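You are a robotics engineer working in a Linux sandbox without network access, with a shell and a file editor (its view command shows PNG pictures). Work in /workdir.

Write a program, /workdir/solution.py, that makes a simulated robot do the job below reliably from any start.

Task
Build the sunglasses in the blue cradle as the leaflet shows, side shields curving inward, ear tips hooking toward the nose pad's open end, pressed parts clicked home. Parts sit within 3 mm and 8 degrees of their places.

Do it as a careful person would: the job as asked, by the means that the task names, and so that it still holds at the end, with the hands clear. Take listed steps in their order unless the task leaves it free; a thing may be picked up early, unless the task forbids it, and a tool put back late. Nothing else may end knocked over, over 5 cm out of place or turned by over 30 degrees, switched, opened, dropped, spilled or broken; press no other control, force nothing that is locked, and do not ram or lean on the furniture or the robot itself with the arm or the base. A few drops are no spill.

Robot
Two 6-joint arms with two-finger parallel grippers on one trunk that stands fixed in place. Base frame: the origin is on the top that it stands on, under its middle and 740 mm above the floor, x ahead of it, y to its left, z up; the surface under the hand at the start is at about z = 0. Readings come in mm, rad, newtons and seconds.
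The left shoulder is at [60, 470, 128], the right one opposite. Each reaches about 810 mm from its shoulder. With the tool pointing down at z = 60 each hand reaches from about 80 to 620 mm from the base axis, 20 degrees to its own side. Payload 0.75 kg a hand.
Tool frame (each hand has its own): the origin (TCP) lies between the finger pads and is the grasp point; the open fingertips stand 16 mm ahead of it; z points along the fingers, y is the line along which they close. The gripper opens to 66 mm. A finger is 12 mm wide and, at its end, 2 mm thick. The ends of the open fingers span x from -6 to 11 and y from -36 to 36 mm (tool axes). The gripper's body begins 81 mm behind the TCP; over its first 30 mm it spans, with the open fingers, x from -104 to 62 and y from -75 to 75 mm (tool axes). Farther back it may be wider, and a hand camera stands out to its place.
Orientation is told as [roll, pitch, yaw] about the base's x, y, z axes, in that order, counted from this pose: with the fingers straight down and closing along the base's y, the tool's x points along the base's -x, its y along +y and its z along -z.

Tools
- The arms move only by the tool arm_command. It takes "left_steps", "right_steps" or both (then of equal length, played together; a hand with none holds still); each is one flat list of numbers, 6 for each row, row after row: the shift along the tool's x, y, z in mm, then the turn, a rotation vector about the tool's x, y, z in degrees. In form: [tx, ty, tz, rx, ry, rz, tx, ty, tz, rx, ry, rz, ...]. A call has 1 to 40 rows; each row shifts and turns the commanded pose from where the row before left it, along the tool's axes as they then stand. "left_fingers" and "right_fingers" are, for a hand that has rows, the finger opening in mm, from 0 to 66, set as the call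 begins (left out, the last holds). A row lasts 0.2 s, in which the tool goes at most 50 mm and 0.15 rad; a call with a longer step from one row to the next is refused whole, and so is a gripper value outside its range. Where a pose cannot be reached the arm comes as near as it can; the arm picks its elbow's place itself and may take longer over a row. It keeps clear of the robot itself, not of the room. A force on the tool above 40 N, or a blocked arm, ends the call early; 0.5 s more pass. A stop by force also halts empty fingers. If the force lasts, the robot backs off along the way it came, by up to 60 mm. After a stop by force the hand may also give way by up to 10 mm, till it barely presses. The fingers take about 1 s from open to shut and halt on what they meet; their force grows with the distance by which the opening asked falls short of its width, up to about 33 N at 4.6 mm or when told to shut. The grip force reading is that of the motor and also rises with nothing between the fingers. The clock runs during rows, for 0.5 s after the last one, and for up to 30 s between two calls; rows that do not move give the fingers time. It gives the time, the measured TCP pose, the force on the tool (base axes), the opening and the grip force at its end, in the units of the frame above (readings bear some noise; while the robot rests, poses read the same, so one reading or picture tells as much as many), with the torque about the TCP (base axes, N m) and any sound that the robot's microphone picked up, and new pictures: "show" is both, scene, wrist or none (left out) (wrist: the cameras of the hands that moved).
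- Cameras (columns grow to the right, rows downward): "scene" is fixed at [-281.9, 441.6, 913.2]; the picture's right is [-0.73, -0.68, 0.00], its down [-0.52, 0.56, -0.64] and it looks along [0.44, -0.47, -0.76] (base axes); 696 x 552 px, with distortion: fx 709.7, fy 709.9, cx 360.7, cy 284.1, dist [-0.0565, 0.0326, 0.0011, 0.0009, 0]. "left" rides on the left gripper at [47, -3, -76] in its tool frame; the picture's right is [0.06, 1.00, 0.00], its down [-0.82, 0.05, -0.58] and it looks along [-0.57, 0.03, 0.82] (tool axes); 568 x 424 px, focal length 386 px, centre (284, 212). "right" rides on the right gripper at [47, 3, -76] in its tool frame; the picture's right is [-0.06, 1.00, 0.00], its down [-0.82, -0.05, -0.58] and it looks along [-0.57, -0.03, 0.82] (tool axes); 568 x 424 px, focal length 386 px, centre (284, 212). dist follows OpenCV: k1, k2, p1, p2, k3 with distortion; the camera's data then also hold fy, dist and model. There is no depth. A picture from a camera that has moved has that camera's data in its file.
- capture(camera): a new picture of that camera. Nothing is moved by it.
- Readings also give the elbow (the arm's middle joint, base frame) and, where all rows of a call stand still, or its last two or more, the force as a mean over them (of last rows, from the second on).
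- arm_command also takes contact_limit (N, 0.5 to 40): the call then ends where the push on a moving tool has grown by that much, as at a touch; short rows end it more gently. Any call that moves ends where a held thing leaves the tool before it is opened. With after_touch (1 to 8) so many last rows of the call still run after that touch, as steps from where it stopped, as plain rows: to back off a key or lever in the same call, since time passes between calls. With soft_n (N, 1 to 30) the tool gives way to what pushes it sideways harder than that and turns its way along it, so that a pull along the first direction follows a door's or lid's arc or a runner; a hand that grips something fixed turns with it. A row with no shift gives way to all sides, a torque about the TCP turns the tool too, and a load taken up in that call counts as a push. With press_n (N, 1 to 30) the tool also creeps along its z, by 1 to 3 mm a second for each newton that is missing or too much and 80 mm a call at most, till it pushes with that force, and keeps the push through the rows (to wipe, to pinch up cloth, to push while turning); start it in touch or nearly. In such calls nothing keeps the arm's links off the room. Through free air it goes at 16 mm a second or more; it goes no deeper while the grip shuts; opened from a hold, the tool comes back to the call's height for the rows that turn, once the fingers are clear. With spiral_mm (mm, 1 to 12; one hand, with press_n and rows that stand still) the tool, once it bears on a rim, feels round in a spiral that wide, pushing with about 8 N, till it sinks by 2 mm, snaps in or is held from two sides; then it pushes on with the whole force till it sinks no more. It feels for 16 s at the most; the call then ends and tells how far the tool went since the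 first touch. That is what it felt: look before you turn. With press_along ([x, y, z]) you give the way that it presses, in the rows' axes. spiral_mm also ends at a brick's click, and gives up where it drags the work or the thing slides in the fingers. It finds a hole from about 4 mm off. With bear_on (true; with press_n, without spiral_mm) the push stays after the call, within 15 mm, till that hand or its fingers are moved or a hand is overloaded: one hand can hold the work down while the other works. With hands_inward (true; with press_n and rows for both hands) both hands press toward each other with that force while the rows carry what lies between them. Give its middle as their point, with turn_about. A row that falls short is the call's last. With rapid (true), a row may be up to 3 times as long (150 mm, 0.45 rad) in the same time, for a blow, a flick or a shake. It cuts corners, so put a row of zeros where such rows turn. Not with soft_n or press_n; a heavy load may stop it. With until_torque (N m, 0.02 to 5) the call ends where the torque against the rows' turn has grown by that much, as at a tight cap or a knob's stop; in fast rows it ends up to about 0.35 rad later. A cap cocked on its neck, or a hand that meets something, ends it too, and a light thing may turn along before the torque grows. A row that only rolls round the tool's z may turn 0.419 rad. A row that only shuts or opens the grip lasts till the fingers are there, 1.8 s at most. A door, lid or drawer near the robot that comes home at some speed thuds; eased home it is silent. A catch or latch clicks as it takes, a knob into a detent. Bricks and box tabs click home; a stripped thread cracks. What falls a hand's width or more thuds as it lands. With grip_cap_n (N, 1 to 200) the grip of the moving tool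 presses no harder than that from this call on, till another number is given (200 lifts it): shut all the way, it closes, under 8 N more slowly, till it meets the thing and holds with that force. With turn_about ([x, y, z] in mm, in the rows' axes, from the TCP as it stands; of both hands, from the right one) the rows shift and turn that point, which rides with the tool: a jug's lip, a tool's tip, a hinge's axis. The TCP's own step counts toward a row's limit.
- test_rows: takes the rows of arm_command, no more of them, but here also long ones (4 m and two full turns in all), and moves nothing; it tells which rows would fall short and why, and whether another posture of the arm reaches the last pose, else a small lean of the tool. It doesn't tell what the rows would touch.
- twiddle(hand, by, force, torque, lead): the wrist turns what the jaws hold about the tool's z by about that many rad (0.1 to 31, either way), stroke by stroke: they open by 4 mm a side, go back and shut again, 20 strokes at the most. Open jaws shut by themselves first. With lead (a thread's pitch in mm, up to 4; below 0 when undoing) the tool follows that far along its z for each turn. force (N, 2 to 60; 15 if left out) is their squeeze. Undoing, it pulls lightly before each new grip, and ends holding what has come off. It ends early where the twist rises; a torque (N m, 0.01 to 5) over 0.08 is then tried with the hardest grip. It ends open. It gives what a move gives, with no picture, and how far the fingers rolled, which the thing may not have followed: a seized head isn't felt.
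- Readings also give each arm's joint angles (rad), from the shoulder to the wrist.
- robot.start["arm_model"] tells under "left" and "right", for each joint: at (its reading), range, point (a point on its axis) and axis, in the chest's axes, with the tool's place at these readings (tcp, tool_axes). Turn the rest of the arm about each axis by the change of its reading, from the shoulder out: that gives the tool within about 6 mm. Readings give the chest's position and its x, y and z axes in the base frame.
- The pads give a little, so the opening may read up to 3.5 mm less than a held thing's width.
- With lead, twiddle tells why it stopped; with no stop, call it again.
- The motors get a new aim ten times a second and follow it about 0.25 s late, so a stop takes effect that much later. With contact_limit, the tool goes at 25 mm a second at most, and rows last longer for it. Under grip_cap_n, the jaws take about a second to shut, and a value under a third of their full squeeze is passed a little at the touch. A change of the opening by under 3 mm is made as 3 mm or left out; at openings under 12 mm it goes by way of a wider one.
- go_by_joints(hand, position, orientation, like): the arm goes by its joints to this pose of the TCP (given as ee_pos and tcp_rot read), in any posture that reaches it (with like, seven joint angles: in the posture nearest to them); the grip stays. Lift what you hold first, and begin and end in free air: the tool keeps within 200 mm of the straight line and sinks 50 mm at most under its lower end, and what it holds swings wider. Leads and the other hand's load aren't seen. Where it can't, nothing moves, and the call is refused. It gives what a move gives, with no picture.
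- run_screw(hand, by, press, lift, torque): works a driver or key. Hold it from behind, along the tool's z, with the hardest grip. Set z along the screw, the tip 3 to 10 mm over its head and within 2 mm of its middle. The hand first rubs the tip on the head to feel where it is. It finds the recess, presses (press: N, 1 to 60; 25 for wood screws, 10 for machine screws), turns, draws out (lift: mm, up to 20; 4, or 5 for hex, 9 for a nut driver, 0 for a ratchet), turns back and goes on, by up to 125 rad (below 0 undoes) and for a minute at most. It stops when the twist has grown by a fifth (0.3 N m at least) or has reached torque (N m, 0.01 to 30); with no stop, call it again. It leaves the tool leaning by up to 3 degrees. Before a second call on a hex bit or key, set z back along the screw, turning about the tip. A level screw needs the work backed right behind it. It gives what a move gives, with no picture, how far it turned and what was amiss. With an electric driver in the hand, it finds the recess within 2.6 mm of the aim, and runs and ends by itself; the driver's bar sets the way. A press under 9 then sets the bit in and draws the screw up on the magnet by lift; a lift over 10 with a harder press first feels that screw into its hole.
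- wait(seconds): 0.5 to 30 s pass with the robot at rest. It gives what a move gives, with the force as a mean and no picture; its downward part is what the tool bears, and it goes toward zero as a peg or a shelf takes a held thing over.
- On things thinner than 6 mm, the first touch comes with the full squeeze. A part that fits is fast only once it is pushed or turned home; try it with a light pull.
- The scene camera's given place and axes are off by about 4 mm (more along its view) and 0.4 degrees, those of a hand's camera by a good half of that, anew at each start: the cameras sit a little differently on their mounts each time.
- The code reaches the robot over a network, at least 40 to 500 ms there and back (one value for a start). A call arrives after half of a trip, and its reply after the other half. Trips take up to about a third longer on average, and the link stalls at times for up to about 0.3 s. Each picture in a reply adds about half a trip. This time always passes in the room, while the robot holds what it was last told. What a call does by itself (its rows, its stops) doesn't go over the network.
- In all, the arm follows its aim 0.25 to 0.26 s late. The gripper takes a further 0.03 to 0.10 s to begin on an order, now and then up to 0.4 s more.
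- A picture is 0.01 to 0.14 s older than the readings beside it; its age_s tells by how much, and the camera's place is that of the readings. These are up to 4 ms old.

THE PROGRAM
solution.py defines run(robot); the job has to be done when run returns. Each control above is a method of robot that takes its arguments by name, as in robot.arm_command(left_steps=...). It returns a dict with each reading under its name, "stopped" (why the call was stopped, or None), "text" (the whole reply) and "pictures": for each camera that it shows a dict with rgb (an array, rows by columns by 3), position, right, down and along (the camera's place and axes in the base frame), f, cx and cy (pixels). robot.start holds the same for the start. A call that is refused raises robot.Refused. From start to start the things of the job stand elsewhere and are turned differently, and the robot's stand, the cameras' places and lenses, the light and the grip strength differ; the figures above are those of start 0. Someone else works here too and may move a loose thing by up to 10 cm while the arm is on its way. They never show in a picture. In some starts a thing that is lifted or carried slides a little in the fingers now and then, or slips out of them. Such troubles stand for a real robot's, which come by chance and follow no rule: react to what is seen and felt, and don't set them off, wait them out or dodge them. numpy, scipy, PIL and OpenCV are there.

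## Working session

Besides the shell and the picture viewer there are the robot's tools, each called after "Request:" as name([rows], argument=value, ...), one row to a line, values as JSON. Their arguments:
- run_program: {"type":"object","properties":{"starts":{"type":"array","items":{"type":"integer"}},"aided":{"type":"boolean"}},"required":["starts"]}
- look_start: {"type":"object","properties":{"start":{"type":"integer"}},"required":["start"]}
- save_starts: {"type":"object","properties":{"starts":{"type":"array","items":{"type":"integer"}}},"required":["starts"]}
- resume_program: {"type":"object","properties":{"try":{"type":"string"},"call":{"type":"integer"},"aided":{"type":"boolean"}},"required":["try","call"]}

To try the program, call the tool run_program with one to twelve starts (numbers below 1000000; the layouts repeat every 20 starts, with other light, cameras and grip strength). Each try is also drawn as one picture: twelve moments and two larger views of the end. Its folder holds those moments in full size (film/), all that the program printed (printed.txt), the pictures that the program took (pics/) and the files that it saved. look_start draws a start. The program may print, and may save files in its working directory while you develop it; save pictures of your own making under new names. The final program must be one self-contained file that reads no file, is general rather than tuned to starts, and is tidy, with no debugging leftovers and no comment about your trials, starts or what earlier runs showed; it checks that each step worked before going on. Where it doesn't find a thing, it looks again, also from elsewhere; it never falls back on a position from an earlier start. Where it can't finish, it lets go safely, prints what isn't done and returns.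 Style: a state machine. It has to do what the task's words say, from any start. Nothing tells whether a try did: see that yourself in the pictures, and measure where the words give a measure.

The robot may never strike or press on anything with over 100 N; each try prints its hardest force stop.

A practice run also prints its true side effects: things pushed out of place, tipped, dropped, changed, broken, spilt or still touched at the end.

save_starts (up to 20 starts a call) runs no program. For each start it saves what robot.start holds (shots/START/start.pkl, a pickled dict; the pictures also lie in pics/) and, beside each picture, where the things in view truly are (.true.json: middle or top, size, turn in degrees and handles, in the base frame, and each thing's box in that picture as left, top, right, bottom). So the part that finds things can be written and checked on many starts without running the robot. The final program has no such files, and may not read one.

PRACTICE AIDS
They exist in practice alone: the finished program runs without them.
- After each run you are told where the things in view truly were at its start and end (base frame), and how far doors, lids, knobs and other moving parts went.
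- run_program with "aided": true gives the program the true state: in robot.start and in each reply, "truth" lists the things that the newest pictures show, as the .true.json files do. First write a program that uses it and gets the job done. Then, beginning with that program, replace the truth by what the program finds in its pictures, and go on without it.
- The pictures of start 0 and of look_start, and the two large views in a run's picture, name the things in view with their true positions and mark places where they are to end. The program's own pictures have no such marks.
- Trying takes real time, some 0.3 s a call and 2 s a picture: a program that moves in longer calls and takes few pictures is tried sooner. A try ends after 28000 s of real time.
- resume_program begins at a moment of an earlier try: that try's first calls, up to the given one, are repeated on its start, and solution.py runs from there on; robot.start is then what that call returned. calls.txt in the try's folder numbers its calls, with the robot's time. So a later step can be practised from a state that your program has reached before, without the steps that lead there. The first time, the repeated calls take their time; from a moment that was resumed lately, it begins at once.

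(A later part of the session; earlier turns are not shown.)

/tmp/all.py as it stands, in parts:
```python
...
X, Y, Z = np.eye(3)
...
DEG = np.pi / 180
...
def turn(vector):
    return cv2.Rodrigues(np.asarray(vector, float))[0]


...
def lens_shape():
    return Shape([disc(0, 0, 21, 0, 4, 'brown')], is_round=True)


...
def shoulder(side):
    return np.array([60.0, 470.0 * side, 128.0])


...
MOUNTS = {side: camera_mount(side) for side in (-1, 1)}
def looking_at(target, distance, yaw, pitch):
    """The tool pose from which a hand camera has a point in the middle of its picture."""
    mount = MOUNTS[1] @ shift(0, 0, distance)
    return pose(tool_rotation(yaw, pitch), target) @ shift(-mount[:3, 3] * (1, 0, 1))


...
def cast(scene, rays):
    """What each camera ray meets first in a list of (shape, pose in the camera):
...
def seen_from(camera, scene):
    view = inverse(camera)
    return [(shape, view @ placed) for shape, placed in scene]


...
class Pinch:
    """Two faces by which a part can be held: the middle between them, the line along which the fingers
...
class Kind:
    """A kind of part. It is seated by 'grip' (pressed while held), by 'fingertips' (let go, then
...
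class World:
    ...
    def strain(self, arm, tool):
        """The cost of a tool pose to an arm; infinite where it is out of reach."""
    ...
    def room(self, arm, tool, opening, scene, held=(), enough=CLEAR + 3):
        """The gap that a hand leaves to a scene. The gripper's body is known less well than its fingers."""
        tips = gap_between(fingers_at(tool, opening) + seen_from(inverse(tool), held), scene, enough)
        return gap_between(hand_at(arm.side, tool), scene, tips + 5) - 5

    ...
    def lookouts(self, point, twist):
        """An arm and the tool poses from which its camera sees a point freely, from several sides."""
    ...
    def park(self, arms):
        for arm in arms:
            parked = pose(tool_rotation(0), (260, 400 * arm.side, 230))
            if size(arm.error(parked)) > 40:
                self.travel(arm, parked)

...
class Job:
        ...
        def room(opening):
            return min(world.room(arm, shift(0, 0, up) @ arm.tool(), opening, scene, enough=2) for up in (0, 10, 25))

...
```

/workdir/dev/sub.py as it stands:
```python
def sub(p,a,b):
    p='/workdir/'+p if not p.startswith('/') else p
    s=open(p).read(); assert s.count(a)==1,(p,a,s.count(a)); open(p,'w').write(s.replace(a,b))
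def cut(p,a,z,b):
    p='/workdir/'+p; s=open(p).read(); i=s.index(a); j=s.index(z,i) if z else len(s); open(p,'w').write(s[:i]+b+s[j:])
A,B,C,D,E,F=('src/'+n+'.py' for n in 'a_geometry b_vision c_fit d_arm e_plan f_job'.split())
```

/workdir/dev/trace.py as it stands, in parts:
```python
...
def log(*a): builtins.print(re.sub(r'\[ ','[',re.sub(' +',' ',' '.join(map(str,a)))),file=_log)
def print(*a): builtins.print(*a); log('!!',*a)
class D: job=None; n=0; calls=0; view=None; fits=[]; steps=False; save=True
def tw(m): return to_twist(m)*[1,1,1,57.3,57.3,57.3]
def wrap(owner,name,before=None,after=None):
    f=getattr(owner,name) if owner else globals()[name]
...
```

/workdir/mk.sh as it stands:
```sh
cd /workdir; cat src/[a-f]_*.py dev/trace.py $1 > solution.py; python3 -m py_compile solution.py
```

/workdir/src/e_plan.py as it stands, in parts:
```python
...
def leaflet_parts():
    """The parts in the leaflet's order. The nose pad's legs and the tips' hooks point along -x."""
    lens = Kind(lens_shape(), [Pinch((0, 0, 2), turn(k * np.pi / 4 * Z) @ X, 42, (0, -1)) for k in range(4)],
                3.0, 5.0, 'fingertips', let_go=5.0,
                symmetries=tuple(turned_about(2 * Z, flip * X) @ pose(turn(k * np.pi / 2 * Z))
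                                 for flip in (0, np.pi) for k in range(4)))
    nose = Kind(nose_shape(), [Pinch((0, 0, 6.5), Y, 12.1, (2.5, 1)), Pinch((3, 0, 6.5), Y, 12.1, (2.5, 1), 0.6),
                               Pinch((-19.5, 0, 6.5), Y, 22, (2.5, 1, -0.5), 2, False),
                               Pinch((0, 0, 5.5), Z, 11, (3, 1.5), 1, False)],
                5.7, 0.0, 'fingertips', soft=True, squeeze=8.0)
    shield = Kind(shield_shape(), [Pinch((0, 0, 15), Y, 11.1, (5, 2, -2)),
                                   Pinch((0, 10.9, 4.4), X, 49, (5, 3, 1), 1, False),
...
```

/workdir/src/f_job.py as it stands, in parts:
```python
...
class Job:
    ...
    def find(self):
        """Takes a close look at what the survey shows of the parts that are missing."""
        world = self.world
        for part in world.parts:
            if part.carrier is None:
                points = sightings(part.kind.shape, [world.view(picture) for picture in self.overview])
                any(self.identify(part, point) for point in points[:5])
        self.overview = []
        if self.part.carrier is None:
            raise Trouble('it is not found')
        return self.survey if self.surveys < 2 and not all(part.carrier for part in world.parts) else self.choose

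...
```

View /workdir/runs/053_start262/pics/826_left.png

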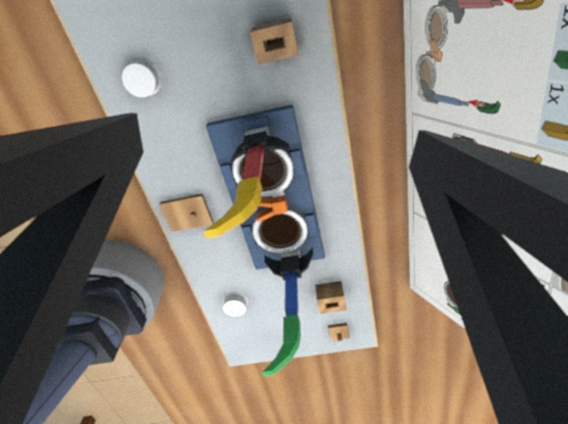

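View /workdir/runs/053_start262/film.png

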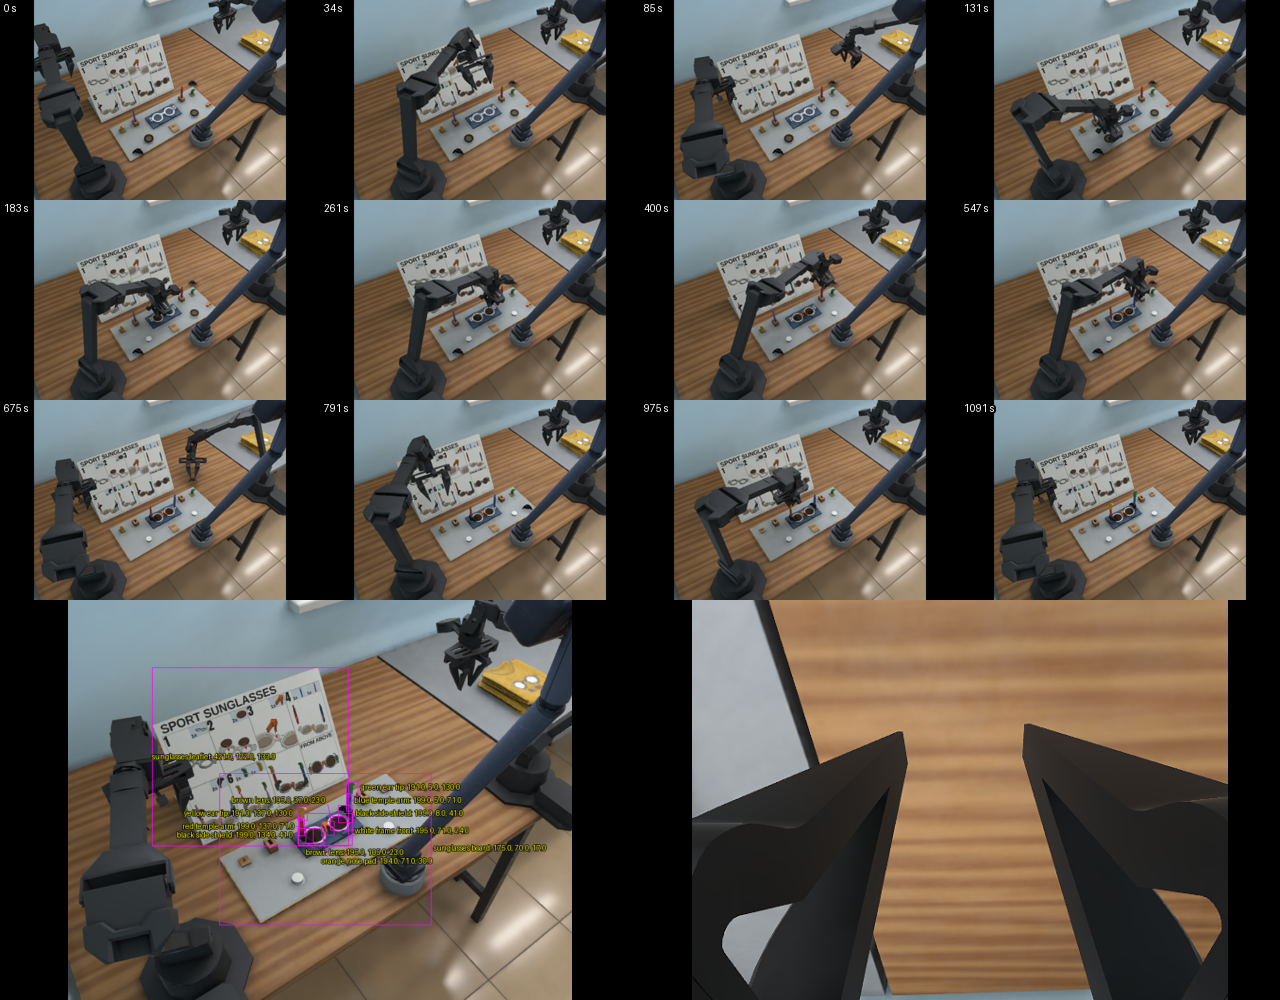

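```bash
cd /workdir && sed -n 80,140p dev/trace.py; ls dev/x*.py; cat runs/053_start262/pics/826_left.json | head -40 | tr -d ' \n'; echo; cat runs/053_start268/printed.txt
```

```text
    def traced(self,aim): go(self,aim); rows.append('%.1f,%.1f,%.1f/%.0f'%(*self.error(tool,point),self.force[2]))
    Arm.go=traced
    try: r=_lower(a,tool,point,**k)
    finally: Arm.go=go
    log(f'   lower left {r:.1f} err',a.error(tool,point)[:2],'rot',turn_vector(tool[:3,:3]@a.tool()[:3,:3].T)*57.3,'n',D.calls-c,'F',a.force,'gap',a.gap)
    if k.get('stride',7)<=2.5 or r>k.get('near',.5)+.5: log('      steps',' '.join(rows))
    return r
Arm.lower=lower
_rise=Arm.rise
def rise(a,height):
    top,go,rows=shift(0,0,height)@a.tool(),Arm.go,[]
    def traced(self,aim): go(self,aim); rows.append(self.error(top))
    Arm.go=traced
    try: _rise(a,height)
    finally: Arm.go=go
    log(f'   rise {height:.0f} n {len(rows)} worst',np.abs(np.array(rows))[:,:2].max(0),'gap',a.gap)
Arm.rise=rise
wrap(World,'plan_touch',None,lambda r,w,p,pt,way:log('   touch',r[0].name,pt,way,'tilt %.0f'%(angle(r[1][:3,2],-Z)/DEG)))
wrap(Arm,'grip',None,lambda r,a,o,s=200:log(f'   grip {o} -> {a.gap}'))
wrap(World,'travel',None,lambda r,w,a,t:log(f'   travel {a.name} to',t[:3,3].round(),'err',a.error(t).round(1)))
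wrap(Arm,'anchor',lambda a:log('   anchor lag',tw(inverse(a.reading)@a.aim)),lambda r,a:log('   anchored',not a.adrift,tw(inverse(a.reading)@a.aim)))
_run=run
def run(robot):
    try: _run(robot)
    except Exception: log(traceback.format_exc()); raise
    log('end t',now(),'calls',D.calls,'pics',D.n,'cpu %.0f'%time.process_time())
dev/x1.py
dev/x2.py
dev/x3.py
dev/x_askew.py
dev/x_drop.py
dev/x_lens.py
dev/x_look.py
dev/x_nudge.py
dev/x_reach.py
dev/x_wall.py
{"position":[249.3,256.5,335.3],"right":[0.9734,-0.229,0.0005],"down":[-0.1916,-0.8132,0.5496],"along":[-0.1254,-0.5351,-0.8354],"f":385.8,"cx":284.0,"cy":212.0,"age_s":0.124}
left lens: it is not in its place
The sunglasses are built.
```

```bash
cd /workdir && sed -n 200,380p src/c_fit.py
```

```text
    """Fits a shape that lies somehow near a point, at one of some heights. Gives the pose that explains
    the views best, or None where it explains them badly, and its lead over the best other way to lie."""
    evidence = [Evidence(view, shape, shift(middle - shape.middle), shape.radius + 6, 20) for view in views]
    spread = spread_about([4, 4, 3, 0.25, 0.25, 0.25], shift(shape.middle))
    starts = []
    for face, floor in itertools.product(shape.resting_faces, floors):
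        poses = [lying(shape, face, yaw, middle, floor) for yaw in np.arange(0, 360, 30) * DEG]
        starts += best_of([search(evidence, placed, spread * 0.6, 4, 16) for placed in poses], 2)
    starts = best_of([search(evidence, placed, spread, 10, 32) for _, placed in best_of(starts, 12)], 4)
    flips = [turned_about(shape.middle, np.pi * axis) for axis in (0 * X, X, Y, Z)]
    starts += [search(evidence, starts[0][1] @ flip, spread * 0.5, 6, 24) for flip in flips]
    fits = [refine(shape, start, spread, views) for _, start in starts]
    merits = [sum(e.score(placed) for e in evidence) / len(views) / 10 + agreement(shape, placed, views)
              + 0.5 * agreement(shape, placed, views, inner=True)
              - 4 * max(np.mean([blemishes(shape, placed, view) for view in views]) - 0.05, 0) for placed in fits]
    best = fits[np.argmax(merits)]
    rivals = [merit for merit, placed in zip(merits, fits) if apart(shape, best, placed) > 3]
    outline, sunk = agreement(shape, best, views, 1.5), gap_between([(shape, best)], views[0].others, 1) < -4
    shown = outline > 0.75 if sunk else borne_out(outline, np.median([e.filled(best) for e in evidence]))
    return laid_down(shape, best, floors) if shown else None, max(merits) - max(rivals, default=0)


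def laid_down(shape, placed, floors):
    """A fitted pose, made to lie exactly on one of some heights if it nearly does."""
    for face, floor in itertools.product(shape.resting_faces, floors):
        lean = turn_vector(turn_between(placed[:3, :3] @ face, -Z))
        level = turned_about(apply(placed, shape.middle), lean) @ placed
        if size(lean) < 5 * DEG and abs(floor - bottom(shape, level)) < 2.2:
            return shift(0, 0, floor - bottom(shape, level)) @ level
    return placed


def apart(shape, here, there):
    """How far a shape at one pose stands out from itself at another."""
    return np.linalg.norm(apply(here, shape.points)[:, None] - apply(there, shape.points), axis=2).min(1).max()


def borne_out(outline, filled):
    """Whether these shares of a shape's outline and of its colour show that it is there."""
    return outline > 0.6 or (outline > 0.2 and filled > 0.75)


def track(shape, guess, spread, view):
    """Fits a shape to one view, near a guess; gives None where the view does not show it there."""
    evidence = Evidence(view, shape, guess, 14)
    if shape.is_round:
        spread = np.diag([1, 1, 1, 1, 1, 0.02]) @ spread
    fits = [refine(shape, guess, spread, [view], search([evidence], guess, spread)[1]),
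            refine(shape, guess, spread, [view], radii=(8, 6, 4, 3, 2, 2))]
    best = max(fits, key=lambda placed: even_agreement(shape, placed, view) + 2 * evidence.filled(placed))
    return best if borne_out(agreement(shape, best, [view], 1.5), evidence.filled(best)) else None


def without_depth(shape, placed, guess, spread, view):
    """A fitted pose, moved along the line of sight to where the guess makes it likeliest."""
    sight = np.r_[shape.middle - apply(inverse(placed), view.camera[:3, 3]), 0, 0, 0]
    away, along = np.linalg.solve(spread, np.c_[to_twist(inverse(guess) @ placed), sight]).T
    return placed @ from_twist(-sight * (away @ along) / (along @ along))


def blobs(view, shape):
    """Patches of a shape's colour that the other things in a view do not explain, as (merit, middle)."""
    picture = view.picture
    v, u = np.mgrid[2:picture.height:4, 2:picture.width:4]
    depth, spots, materials = (cv2.resize(a.reshape(*u.shape, -1).astype(np.float32), (picture.width, picture.height),
                                          interpolation=cv2.INTER_NEAREST)
                               for a in view.behind(np.c_[u.ravel(), v.ravel()]))
    likeness = view.likeness(shape.material, materials)
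    hidden = grown((materials < 0) | (spots[..., 2] > 40) | look_alike(materials, shape.material)
                   | look_alike(materials, 'robot'), 6)
    mask = cv2.morphologyEx(((likeness > 0.2) & ~hidden).astype(np.uint8), cv2.MORPH_OPEN, np.ones((2, 2)))
    count, labels = cv2.connectedComponents(grown(mask, 2).astype(np.uint8))
    sides = np.sort(np.ptp(shape.vertices, axis=0))
    found = []
    for patch in ((labels == k) & (mask > 0) for k in range(1, count)):
        pixels = np.argwhere(patch)[:, ::-1]
        scale = np.median(depth[patch]) / picture.focal
        share = len(pixels) * scale ** 2 / (0.5 * sides[1] * sides[2])
        if 0.15 < share < 2.5 and np.ptp(pixels, axis=0).max() * scale < 2.6 * shape.radius:
            ray = view.camera[:3, :3] @ picture.rays([pixels.mean(0)])[0]
            height = np.median(spots[patch][:, 2]) + sides[0] / 2
            whole = picture.contains(pixels, 2).all() and not (grown(patch, 2) & hidden).any()
            found.append((likeness[patch].mean() * min(share, 1) * (1 if whole else 0.5),
                          view.camera[:3, 3] + ray * (height - view.camera[2, 3]) / ray[2]))
    return found


def sightings(shape, views):
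    """The points at which views show a shape's colour unexplained, the best attested first."""
    found = [(merit, point, view) for view in views for merit, point in blobs(view, shape)]
    points = []
    while found:
        first = best_of(found, 1)[0][1]
        group = [entry for entry in found if size(entry[1] - first) < shape.radius]
        found = [entry for entry in found if size(entry[1] - first) >= shape.radius]
        matrix, vector = 0.02 * np.eye(3), 0.02 * first
        for merit, point, view in group:
            ray = unit(point - view.camera[:3, 3])
            across = merit * (np.eye(3) - np.outer(ray, ray))
            matrix, vector = matrix + across, vector + across @ point
        points.append((sum(merit for merit, _, _ in group), np.linalg.solve(matrix, vector)))
    return [point for _, point in best_of(points, len(points))]


# ---------------------------------------------------------------- board, leaflet and table from above

CELL = 4.0


def ground(middle, cells, height):
    """The points of a level square grid."""
    grid = (np.arange(2 * cells + 1) - cells) * CELL
    return np.stack([*np.meshgrid(grid + middle[0], grid + middle[1]), np.full((len(grid),) * 2, height)], axis=-1)


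def from_above(picture, camera, plane, hiding):
    """A picture laid on a grid of points: its colours, and 1 where nothing hides the grid."""
    points = apply(inverse(camera), plane.reshape(-1, 3))
    pixels = np.where(points[:, 2:] > 50, picture.project(points), -9).reshape(len(plane), -1, 2).astype(np.float32)
    free = ~grown(picture.silhouette(seen_from(camera, hiding)), 8)
    return (cv2.remap(cv2.GaussianBlur(picture.rgb, (0, 0), 1.5), pixels, None, cv2.INTER_LINEAR),
            cv2.remap(free.astype(np.float32), pixels, None, cv2.INTER_NEAREST))


def best_match(seen, model, plane, yaws):
    """Slides and turns a square model over a map of the table; gives the best score and its pose."""
    half, matches = len(model) // 2, []
    for yaw in yaws:
        template = cv2.warpAffine(model, cv2.getRotationMatrix2D((half, half), -float(yaw), 1), model.shape[:2])
        _, score, _, (column, row) = cv2.minMaxLoc(cv2.matchTemplate(seen, template, cv2.TM_CCORR))
        matches.append((score, pose(turn(yaw * DEG * Z), (*plane[row + half, column + half, :2], 0))))
    return best_of(matches, 1)[0]


def guess_board(picture, camera):
    """The likeliest pose of the board in a picture taken from above."""
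    def features(rgb, weight):
        logs = np.log(rgb.astype(np.float32) + 10)
        both = np.dstack([logs[..., 1], 2 * (logs[..., 2] - logs[..., 0])]) * weight[..., None]
        mean = cv2.GaussianBlur(both, (0, 0), 6) / (cv2.GaussianBlur(weight, (0, 0), 6)[..., None] + 1e-3)
        return np.clip(both - mean * weight[..., None], -0.4, 0.4)

    plane, patch = ground(camera[:3, 3], 140, 14.0), ground((0, 0), 70, 14.0)
    seen = from_above(picture, camera, plane, fingers_at(camera @ inverse(MOUNTS[picture.side]), picture.gap))
    above = pose(TOOL_DOWN, (0, 0, 3000))
    material = cast(seen_from(above, [(shape, IDENTITY) for shape in (BOARD, FRAME, TABLE)]),
                    apply(inverse(above), patch.reshape(-1, 3)) / 2986)[2]
    model = PALETTE[np.where(material < 0, MATERIALS.index('table'), material)].reshape(patch.shape)
    return best_match(features(*seen), features(model, np.ones(patch.shape[:2], np.float32)), plane,
                      range(0, 360, 5))[1]


def map_wood(views):
    """A grid on the near part of the table, and for each point of it from -1 where the views show wood
    to 1 where they show something pale; 0 where they show nothing."""
    plane, pale, count = ground((300, 0), 190, 0.0), 0, 0
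    for view in views:
        hiding = [(shape, placed) for shape, placed in view.others if shape not in (TABLE, LEAFLET, WALL)]
        rgb, valid = from_above(view.picture, view.camera, plane, hiding)
        logs = np.log(rgb.astype(np.float32) + 10)
        valid *= (rgb.min(2) < 245) & (plane[..., 0] < 660)
        pale, count = pale + valid * np.tanh((0.28 - logs[..., 0] + logs[..., 2]) / 0.1), count + valid
    return plane, pale / np.maximum(count, 1)


def find_edge(plane, pale, side):
    """How far the wood of the table reaches to one side."""
    outward, wood = side * plane[::side, 0, 1], -pale[::side].sum(1)
    return outward[np.argmax(np.cumsum(wood * (outward > 500)))]


def find_leaflet(plane, pale):
    """The pose of the leaflet, from the line where its pale page meets the wood; None if it does not show."""
    x, y, _ = np.moveaxis(ground((0, 0), 62, 0.0), 2, 0)
    page = (x > 0) & (x < 20) & (np.abs(y) < 210)
    model = 2.0 * page - ((np.abs(x) < 20) & (np.abs(y) < 240))
    score, foot = best_match(np.float32(pale + (pale != 0)), np.float32(model), plane, range(-60, 61, 2))
    return foot @ shift(96, 0, 0) if score > 0.3 * page.sum() else None
```

```bash
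cd /workdir && cat > dev/x_why.py <<'EOF'


def _why(r,w,point,twist):
    log('   lookouts',r[0].name,len(r[1]),'point',point,'twist',twist,'edges',w.edges,'leaflet',None if w.leaflet is None else tw(w.leaflet))
    if len(r[1])<3:
        for arm in w.arms:
            scene, radial = w.scene(arm), twist + np.arctan2(*(point - shoulder(arm.side))[1::-1])
            for azimuth, pitch in ((60, 12), (-35, 0), (125, 0), (-110, 0), (15, 30), (90, 28), (-70, 28),(180, 0), (150, -12), (-150, -12)):
                row=[]
                for distance in (230, 280, 340, 190):
                    tool = looking_at(point, distance, radial + azimuth * arm.side * DEG, pitch * DEG)
                    row.append('%.1f/%.0f/%.0f'%(w.strain(arm,tool),w.room(arm,tool,66,scene),distance-cast(seen_from(tool @ MOUNTS[arm.side], scene), Z[None])[0][0]))
                log('      ',arm.name,azimuth,pitch,row)
wrap(World,'lookouts',None,_why)
EOF
sh mk.sh dev/x_why.py
```

```text
(no output)
```

Request:
run_program(starts=[262,268])

```text
start 262: the program ran to its end; ended at 1020 s after 724 calls; force stops 0; side effects: none; picture: runs/054_start262/film.png
truly, at the start (base frame, mm): black side shield middle [90.0, 270.0, 20.0], turned -45.0 degrees; black side shield middle [301.0, -198.0, 7.0], turned -34.0 degrees; brown lens middle [120.0, 200.0, 23.0], turned -90.0 degrees; red temple arm middle [230.0, -63.0, 59.0], turned -90.0 degrees; yellow ear tip middle [222.0, 275.0, 39.0], turned -90.0 degrees; brown lens middle [120.0, -60.0, 23.0], turned -90.0 degrees; blue temple arm middle [230.0, 207.0, 59.0], turned -90.0 degrees; green ear tip middle [222.0, -135.0, 39.0], turned -90.0 degrees; orange nose pad middle [127.0, -159.0, 14.0], turned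 20.0 degrees; sunglasses leaflet middle [421.0, 122.0, 133.0], turned -91.0 degrees
truly, at the end (base frame, mm): black side shield middle [198.0, 132.0, 41.0], turned 91.0 degrees; black side shield middle [200.0, 7.0, 41.0], turned -89.0 degrees; brown lens middle [194.0, 104.0, 23.0], turned -77.0 degrees; red temple arm middle [198.0, 136.0, 71.0], turned -89.0 degrees; yellow ear tip middle [189.0, 136.0, 130.0], turned -87.0 degrees; brown lens middle [195.0, 36.0, 23.0], turned -89.0 degrees; blue temple arm middle [200.0, 4.0, 71.0], turned -88.0 degrees; green ear tip middle [191.0, 4.0, 130.0], turned -91.0 degrees; orange nose pad middle [193.0, 70.0, 30.0], turned -90.0 degrees; sunglasses leaflet middle [421.0, 122.0, 133.0], turned -91.0 degrees; white frame front middle [195.0, 70.0, 24.0], turned -89.0 degrees; sunglasses board middle [175.0, 70.0, 17.0], turned -90.0 degrees
The sunglasses are built.

start 268: the program ran to its end; ended at 1293 s after 907 calls; force stops 0; side effects: none; picture: runs/054_start268/film.png
truly, at the start (base frame, mm): black side shield middle [80.0, 178.0, 20.0], turned -37.0 degrees; black side shield middle [187.0, 77.0, 20.0], turned -86.0 degrees; brown lens middle [120.0, 100.0, 23.0], turned -90.0 degrees; red temple arm middle [230.0, -163.0, 59.0], turned -90.0 degrees; yellow ear tip middle [222.0, 175.0, 39.0], turned -90.0 degrees; brown lens middle [120.0, -160.0, 23.0], turned -90.0 degrees; blue temple arm middle [230.0, 107.0, 59.0], turned -90.0 degrees; green ear tip middle [222.0, -235.0, 39.0], turned -90.0 degrees; orange nose pad middle [224.0, 231.0, 9.0], turned -14.0 degrees; sunglasses leaflet middle [421.0, -113.0, 133.0], turned -84.0 degrees
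truly, at the end (base frame, mm): black side shield middle [200.0, 34.0, 41.0], turned 91.0 degrees; black side shield middle [198.0, -91.0, 41.0], turned -91.0 degrees; brown lens middle [195.0, 5.0, 23.0], turned -90.0 degrees; red temple arm middle [200.0, 37.0, 71.0], turned -92.0 degrees; yellow ear tip middle [191.0, 37.0, 130.0], turned -90.0 degrees; brown lens middle [195.0, -63.0, 23.0], turned -91.0 degrees; blue temple arm middle [198.0, -95.0, 71.0], turned -90.0 degrees; green ear tip middle [190.0, -95.0, 130.0], turned -91.0 degrees; orange nose pad middle [194.0, -29.0, 30.0], turned -91.0 degrees; sunglasses leaflet middle [421.0, -113.0, 133.0], turned -84.0 degrees; white frame front middle [195.0, -29.0, 24.0], turned -91.0 degrees; sunglasses board middle [175.0, -29.0, 17.0], turned -90.0 degrees
right shield: it is not where it was
The sunglasses are built.
```

```bash
cd /workdir && grep -n -A60 "== inspect" runs/054_start262/log.txt | cut -c1-220; grep -n "lookouts" runs/054_start26*/log.txt | cut -c1-220
```

```text
525:== inspect [green ear tip] t=1004 call=690 cpu=68 wall=01:45:45
526- lookouts right 2 point [193.43 68.93 59.73] twist 0.0 edges {1: np.float64(664.0), -1: 580.0} leaflet [415.94 120.65 0. 0. 0. -2. ]
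527- left 60 12 ['0.8/-37/-27', '0.9/-23/-27', '1.1/-9/-47', '0.8/-47/-27']
528- left -35 0 ['0.5/-35/-43', '0.5/5/-43', '0.6/25/-43', '0.6/-32/-43']
529- left 125 0 ['1.6/-52/-43', '1.8/-44/-43', 'inf/-48/-43', '1.5/-53/-43']
530- left -110 0 ['1.4/-36/-53', '1.5/-20/-53', '2.3/10/-53', '1.3/-30/-53']
531- left 15 30 ['inf/-60/-25', 'inf/-58/-25', 'inf/-60/-25', '2.1/-59/-25']
532- left 90 28 ['1.0/-39/-37', '1.1/-36/237', '1.4/-34/237', '0.9/-25/-25']
533- left -70 28 ['1.0/-42/-37', '1.2/-50/-37', '4.5/-51/-37', '0.9/-41/-25']
534- left 180 0 ['inf/-55/-43', 'inf/-48/-43', 'inf/-44/-47', 'inf/-63/-43']
535- left 150 -12 ['2.7/-49/-51', 'inf/-67/-51', 'inf/-73/-51', '2.6/-55/-51']
536- left -150 -12 ['2.9/-45/-75', 'inf/-58/-75', 'inf/-20/-75', '2.7/-52/-75']
537- right 60 12 ['6.7/25/-27', 'inf/25/-27', 'inf/22/-47', '2.0/12/-27']
538- right -35 0 ['1.2/21/-43', '1.1/25/-43', '1.1/25/-43', '1.2/-3/-43']
539- right 125 0 ['inf/18/-43', 'inf/25/-43', 'inf/24/-43', 'inf/-2/-43']
540- right -110 0 ['inf/25/-53', 'inf/25/-53', 'inf/25/-53', 'inf/25/-53']
541- right 15 30 ['inf/25/-25', 'inf/25/-25', 'inf/25/-25', 'inf/23/-25']
542- right 90 28 ['inf/25/-37', 'inf/25/-37', 'inf/25/-37', '2.4/19/-25']
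543- right -70 28 ['inf/25/-37', 'inf/25/-37', 'inf/25/-37', 'inf/17/-25']
544- right 180 0 ['inf/20/-43', 'inf/25/-43', 'inf/25/-43', 'inf/-1/-43']
545- right 150 -12 ['inf/25/-51', 'inf/25/-51', 'inf/25/-51', 'inf/7/-51']
546- right -150 -12 ['inf/25/-58', 'inf/25/-75', 'inf/25/-75', 'inf/13/-58']
547- grip 66 -> 65.9
548- travel right to [136. 52. 187.] err [-1.9 0.7 9.1]
549- pic 95 R True [(0, 0.84, 457)] board [192.85 69.2 ] 0.0 frame [-0.05 -0.13 0.72]
550- track brown moved [-0.03 0.07 -1.23] [-1.9 1.25 0. ] at [-0.08 34.01 19.77] out 1.00/1.00 filled 1.00
551- track brown moved [-0.11 -0.05 -0.88] [-0.03 1.27 0. ] at [-0.15 -34.05 20.12] out 0.96/0.99 filled 1.00
552- track orange moved [-0.47 -0.29 1.24] [0.07 3. 0.99] at [6.73 -0.12 24.8 ] out 0.87/0.93 filled 1.00
553- track red moved [0.05 0.18 -0.81] [-0.64 1.35 3.34] at [2.66 65.04 19.22] out 0.98/0.98 filled 0.99
554- track blue moved [-0.44 0.56 0.48] [1.2 1.77 -1.89] at [1.9 -65.06 20.52] out 0.93/0.93 filled 0.99
555- track black moved [-0.04 -0.06 -0.44] [-0.21 -0.32 0.62] at [3.98 65.9 29.54] out 0.92/0.93 filled 1.00
556- track black moved [0.55 -0.49 -0.66] [0.22 -0.21 0.28] at [4.6 -66.45 29.32] out 0.93/0.94 filled 1.00
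557- track yellow moved [-1.04 -0.48 -0.42] [0.37 0.14 1.93] at [2.9 65.97 106.06] out 0.97/0.99 filled 1.00
558- track green moved [-0.65 -0.41 -1. ] [0.47 -0.53 -1.84] at [3.57 -66.48 105.58] out 0.97/0.97 filled 1.00
559-== finish [green ear tip] t=1010 call=693 cpu=72 wall=01:45:58
560- travel right to [260. -400. 230.] err [1.1 0.7 3. ]
561-!! The sunglasses are built.
562-end t 1019.7 calls 694 pics 95 cpu 72
runs/054_start262/log.txt:33: lookouts right 9 point [123.8 -157.33 14.37] twist 0.0 edges {1: np.float64(664.0), -1: 580.0} leaflet [415.94 120.65 0. 0. 0. -2. ]
runs/054_start262/log.txt:42: lookouts right 7 point [299.57 -198.63 6.7 ] twist 0.0 edges {1: np.float64(664.0), -1: 580.0} leaflet [415.94 120.65 0. 0. 0. -2. ]
runs/054_start262/log.txt:51: lookouts left 9 point [89.17 271.26 15.37] twist 0.0 edges {1: np.float64(664.0), -1: 580.0} leaflet [415.94 120.65 0. 0. 0. -2. ]
runs/054_start262/log.txt:99: lookouts left 9 point [191.4 102.77 22.73] twist 0.0 edges {1: np.float64(664.0), -1: 580.0} leaflet [415.94 120.65 0. 0. 0. -2. ]
runs/054_start262/log.txt:388: lookouts right 8 point [165.91 -100.71 19.42] twist 0.7 edges {1: np.float64(664.0), -1: 580.0} leaflet [415.94 120.65 0. 0. 0. -2. ]
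runs/054_start262/log.txt:526: lookouts right 2 point [193.43 68.93 59.73] twist 0.0 edges {1: np.float64(664.0), -1: 580.0} leaflet [415.94 120.65 0. 0. 0. -2. ]
runs/054_start268/log.txt:33: lookouts left 8 point [225.02 227.32 10.32] twist 0.0 edges {1: 580.0, -1: np.float64(652.0)} leaflet [415.77 -117.3 0. 0. 0. 4. ]
runs/054_start268/log.txt:42: lookouts left 8 point [81.55 173.97 10.55] twist 0.0 edges {1: 580.0, -1: np.float64(652.0)} leaflet [415.77 -117.3 0. 0. 0. 4. ]
runs/054_start268/log.txt:51: lookouts left 9 point [189.74 72.73 12.75] twist 0.0 edges {1: 580.0, -1: np.float64(652.0)} leaflet [415.77 -117.3 0. 0. 0. 4. ]
runs/054_start268/log.txt:196: lookouts left 6 point [107.25 39.76 23.28] twist 0.7 edges {1: 580.0, -1: np.float64(652.0)} leaflet [415.77 -117.3 0. 0. 0. 4. ]
runs/054_start268/log.txt:235: lookouts right 9 point [178.32 -200.64 23.17] twist 1.4 edges {1: 580.0, -1: np.float64(652.0)} leaflet [415.77 -117.3 0. 0. 0. 4. ]
runs/054_start268/log.txt:488: lookouts left 8 point [172.47 126.57 21.6 ] twist 0.7 edges {1: 580.0, -1: np.float64(640.0)} leaflet [431.47 -117.97 0. 0. 0. 6. ]
runs/054_start268/log.txt:626: lookouts right 5 point [204.18 -27. 60.09] twist 0.0 edges {1: 580.0, -1: np.float64(640.0)} leaflet [431.47 -117.97 0. 0. 0. 6. ]
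```

```bash
cd /workdir && cp -r src /tmp/src_053 && PYTHONPATH=dev python3 - <<'EOF'
from sub import *
sub(F,'''        world = self.world
        arm, tools = world.lookouts(point, 0.7 * self.part.troubles)
        world.park(other for other in world.arms if other is not arm)
''','''        world, twist = self.world, 0.7 * self.part.troubles
        arm, tools = world.lookouts(point, twist)
        if len(tools) < count:      # one arm may stand in the other's way
            world.park(world.arms)
            arm, tools = world.lookouts(point, twist)
        world.park(other for other in world.arms if other is not arm)
''')
sub(E,'''    lens = Kind(lens_shape(), [Pinch((0, 0, 2), turn(k * np.pi / 4 * Z) @ X, 42, (0, -1)) for k in range(4)],
''','''    facets = [turn((11.25 + 45 * k) * DEG * Z) @ X for k in range(4)]       # of a lens's rim, where it will not roll
    lens = Kind(lens_shape(), [Pinch((0, 0, 2), facet, 42, (0, -1)) for facet in facets],
''')
EOF
cat dev/plans.sh; sh mk.sh; time sh dev/plans.sh "list(range(20))" 2>&1 | grep -i -E "lens|none|error" | head -60
```

```text
(timeout 550 python3 dev/t_plan.py "$1[::2]" > /tmp/a.txt &  timeout 550 python3 dev/t_plan.py "$1[1::2]" > /tmp/b.txt; wait); cat /tmp/a.txt /tmp/b.txt | sort -n | sed -E 's/[lr]lens:. x42 t0>0 c[34] \| //g; s/ \| (yellow|green):. y9 t0>0 c[34]//g; s/ \| (red|blue):. x12 t1?0>1?0 c[34]//g'
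2 llens:l x42 t0>0 c2 | nose:r y12 t1>0 c4 | lshield:l y11 t20>20 c5 | rshield:r x18 t47>46 c15 [4s] REST tilt 24 | rshield:r y11 t20>20 c7 | yellow:l y9 t10>10 c4 | green:r y9 t10>10 c5
7 llens:l x42 t0>0 c2 | nose:l y12 t14>10 c4 | lshield:l y11 t20>20 c5 | rshield:r y11 t20>20 c6 | yellow:l y9 t10>10 c4 | green:r y9 t10>10 c5
19 llens:l x42 t0>0 c2 | nose:l y22 t11>32 c7 [3s] REST tilt 8 | nose:l y12 t16>20 c7 | lshield:l x49 t20>46 c12 [3s] REST tilt 24 | lshield:l y11 t20>20 c5 | rshield:r y11 t30>30 c9 | yellow:l y9 t10>10 c4 | green:r y9 t10>10 c5
real	1m20.787s
user	2m20.300s
sys	0m0.268s
```

```bash
cd /workdir && cat /tmp/a.txt /tmp/b.txt | sort -n | cut -c1-260
```

```text
0 llens:l x42 t0>0 c3 | rlens:r x42 t0>0 c3 | nose:l y12 t2>0 c4 | red:r x12 t0>0 c3 | blue:l x12 t10>10 c4 | lshield:l y11 t20>20 c6 | rshield:r y11 t10>10 c6 | yellow:l y9 t10>10 c5 | green:r y9 t10>10 c4
1 llens:l x42 t0>0 c3 | rlens:r x42 t0>0 c3 | nose:l y12 t4>0 c4 | red:r x12 t0>0 c3 | blue:l x12 t10>10 c4 | lshield:l y11 t20>20 c7 | rshield:r y11 t0>0 c7 | yellow:l y9 t10>10 c5 | green:r y9 t10>10 c4
2 llens:l x42 t0>0 c2 | rlens:r x42 t0>0 c4 | nose:r y12 t1>0 c4 | red:l x12 t10>10 c4 | blue:l x12 t0>0 c3 | lshield:l y11 t20>20 c5 | rshield:r x18 t47>46 c15 [4s] REST tilt 24 | rshield:r y11 t20>20 c7 | yellow:l y9 t10>10 c4 | green:r y9 t10>10 c5
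3 llens:l x42 t0>0 c3 | rlens:r x42 t0>0 c3 | nose:l y12 t18>10 c5 | red:r x12 t0>0 c3 | blue:l x12 t10>10 c4 | lshield:l y11 t20>20 c5 | rshield:r y11 t0>0 c9 | yellow:l y9 t10>10 c5 | green:r y9 t10>10 c4
4 llens:l x42 t0>0 c3 | rlens:r x42 t0>0 c3 | nose:r y12 t2>0 c4 | red:r x12 t0>0 c3 | blue:l x12 t10>10 c4 | lshield:l y11 t1>0 c7 | rshield:r y11 t20>20 c5 | yellow:l y9 t10>10 c5 | green:r y9 t10>10 c4
5 llens:l x42 t0>0 c3 | rlens:r x42 t0>0 c3 | nose:r y22 t11>14 c8 [7s] REST tilt 4 | nose:r y12 t4>0 c3 | red:r x12 t0>0 c3 | blue:l x12 t10>10 c4 | lshield:l y11 t20>20 c5 | rshield:r y11 t20>20 c5 | yellow:l y9 t10>10 c5 | green:r y9 t10>10 c4
6 llens:l x42 t0>0 c3 | rlens:r x42 t0>0 c3 | nose:l y12 t23>10 c5 | red:r x12 t10>10 c4 | blue:l x12 t0>0 c4 | lshield:l x49 t40>38 c10 [5s] REST tilt 12 | lshield:l y11 t0>0 c6 | rshield:r x49 t0>0 c21 [3s] REST tilt 90 | rshield:r x49 t20>46 c11 [4s] REST t
7 llens:l x42 t0>0 c2 | rlens:r x42 t0>0 c4 | nose:l y12 t14>10 c4 | red:l x12 t10>10 c4 | blue:l x12 t0>0 c3 | lshield:l y11 t20>20 c5 | rshield:r y11 t20>20 c6 | yellow:l y9 t10>10 c4 | green:r y9 t10>10 c5
8 llens:l x42 t0>0 c3 | rlens:r x42 t0>0 c3 | nose:l z11 t39>48 c14 [6s] REST tilt 90 | nose:l y12 t50>40 c9 | red:r x12 t0>0 c3 | blue:l x12 t10>10 c4 | lshield:l y11 t20>20 c6 | rshield:l y11 t30>30 c6 [6s] REST tilt 0 | rshield:r y11 t30>30 c8 | yellow:l y9
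9 llens:l x42 t0>0 c3 | rlens:r x42 t0>0 c3 | nose:l y12 t8>10 c5 | red:r x12 t0>0 c3 | blue:l x12 t10>10 c4 | lshield:r x49 t21>46 c15 [8s] REST tilt 24 | lshield:r y11 t10>10 c7 | rshield:r y11 t22>20 c6 | yellow:l y9 t10>10 c5 | green:r y9 t10>10 c4
10 llens:l x42 t0>0 c3 | rlens:r x42 t0>0 c3 | nose:l y12 t1>0 c4 | red:r x12 t0>0 c3 | blue:l x12 t10>10 c4 | lshield:l y11 t10>10 c6 | rshield:r x49 t30>30 c11 [10s] REST tilt 0 | rshield:r y11 t0>0 c6 | yellow:l y9 t10>10 c5 | green:r y9 t10>10 c4
11 llens:l x42 t0>0 c3 | rlens:r x42 t0>0 c3 | nose:l y12 t13>10 c6 | red:r x12 t0>0 c3 | blue:l x12 t10>10 c4 | lshield:l y11 t20>20 c6 | rshield:r y11 t20>20 c6 | yellow:l y9 t10>10 c5 | green:r y9 t10>10 c4
12 llens:l x42 t0>0 c3 | rlens:r x42 t0>0 c3 | nose:l y12 t18>20 c6 | red:r x12 t0>0 c3 | blue:l x12 t10>10 c4 | lshield:l y11 t20>20 c5 | rshield:r y11 t9>10 c5 | yellow:l y9 t10>10 c5 | green:r y9 t10>10 c4
13 llens:l x42 t0>0 c3 | rlens:r x42 t0>0 c3 | nose:l y12 t4>0 c4 | red:r x12 t0>0 c3 | blue:l x12 t10>10 c4 | lshield:l y11 t20>20 c5 | rshield:r y11 t1>0 c7 | yellow:l y9 t10>10 c5 | green:r y9 t10>10 c4
14 llens:l x42 t0>0 c3 | rlens:r x42 t0>0 c3 | nose:r y12 t28>30 c7 | red:r x12 t0>0 c3 | blue:l x12 t10>10 c4 | lshield:l y11 t20>20 c5 | rshield:r y11 t20>20 c5 | yellow:l y9 t10>10 c5 | green:r y9 t10>10 c4
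15 llens:l x42 t0>0 c3 | rlens:r x42 t0>0 c3 | nose:r y12 t8>10 c5 | red:r x12 t0>0 c3 | blue:l x12 t10>10 c4 | lshield:l y11 t20>20 c5 | rshield:r y11 t15>20 c5 | yellow:l y9 t10>10 c5 | green:r y9 t10>10 c4
16 llens:l x42 t0>0 c3 | rlens:r x42 t0>0 c3 | nose:r y12 t4>0 c5 | red:r x12 t0>0 c3 | blue:l x12 t10>10 c4 | lshield:r x49 t40>38 c11 [7s] REST tilt 12 | lshield:r y11 t10>10 c7 | rshield:r y11 t20>20 c5 | yellow:l y9 t10>10 c5 | green:r y9 t10>10 c4
17 llens:l x42 t0>0 c3 | rlens:r x42 t0>0 c3 | nose:l y12 t38>40 c11 | red:r x12 t10>10 c4 | blue:l x12 t0>0 c4 | lshield:l x49 t30>48 c10 [5s] REST tilt 12 | lshield:l y11 t20>20 c5 | rshield:l y11 t1>0 c7 | yellow:l y9 t10>10 c4 | green:r y9 t10>10 c5
18 llens:l x42 t0>0 c3 | rlens:r x42 t0>0 c3 | nose:l y12 t32>10 c6 | red:r x12 t10>10 c4 | blue:l x12 t0>0 c4 | lshield:l y11 t8>10 c6 | rshield:r y11 t7>10 c6 | yellow:l y9 t10>10 c4 | green:r y9 t10>10 c5
19 llens:l x42 t0>0 c2 | rlens:r x42 t0>0 c4 | nose:l y22 t11>32 c7 [3s] REST tilt 8 | nose:l y12 t16>20 c7 | red:l x12 t10>10 c4 | blue:l x12 t0>0 c3 | lshield:l x49 t20>46 c12 [3s] REST tilt 24 | lshield:l y11 t20>20 c5 | rshield:r y11 t30>30 c9 | yellow:l y
```

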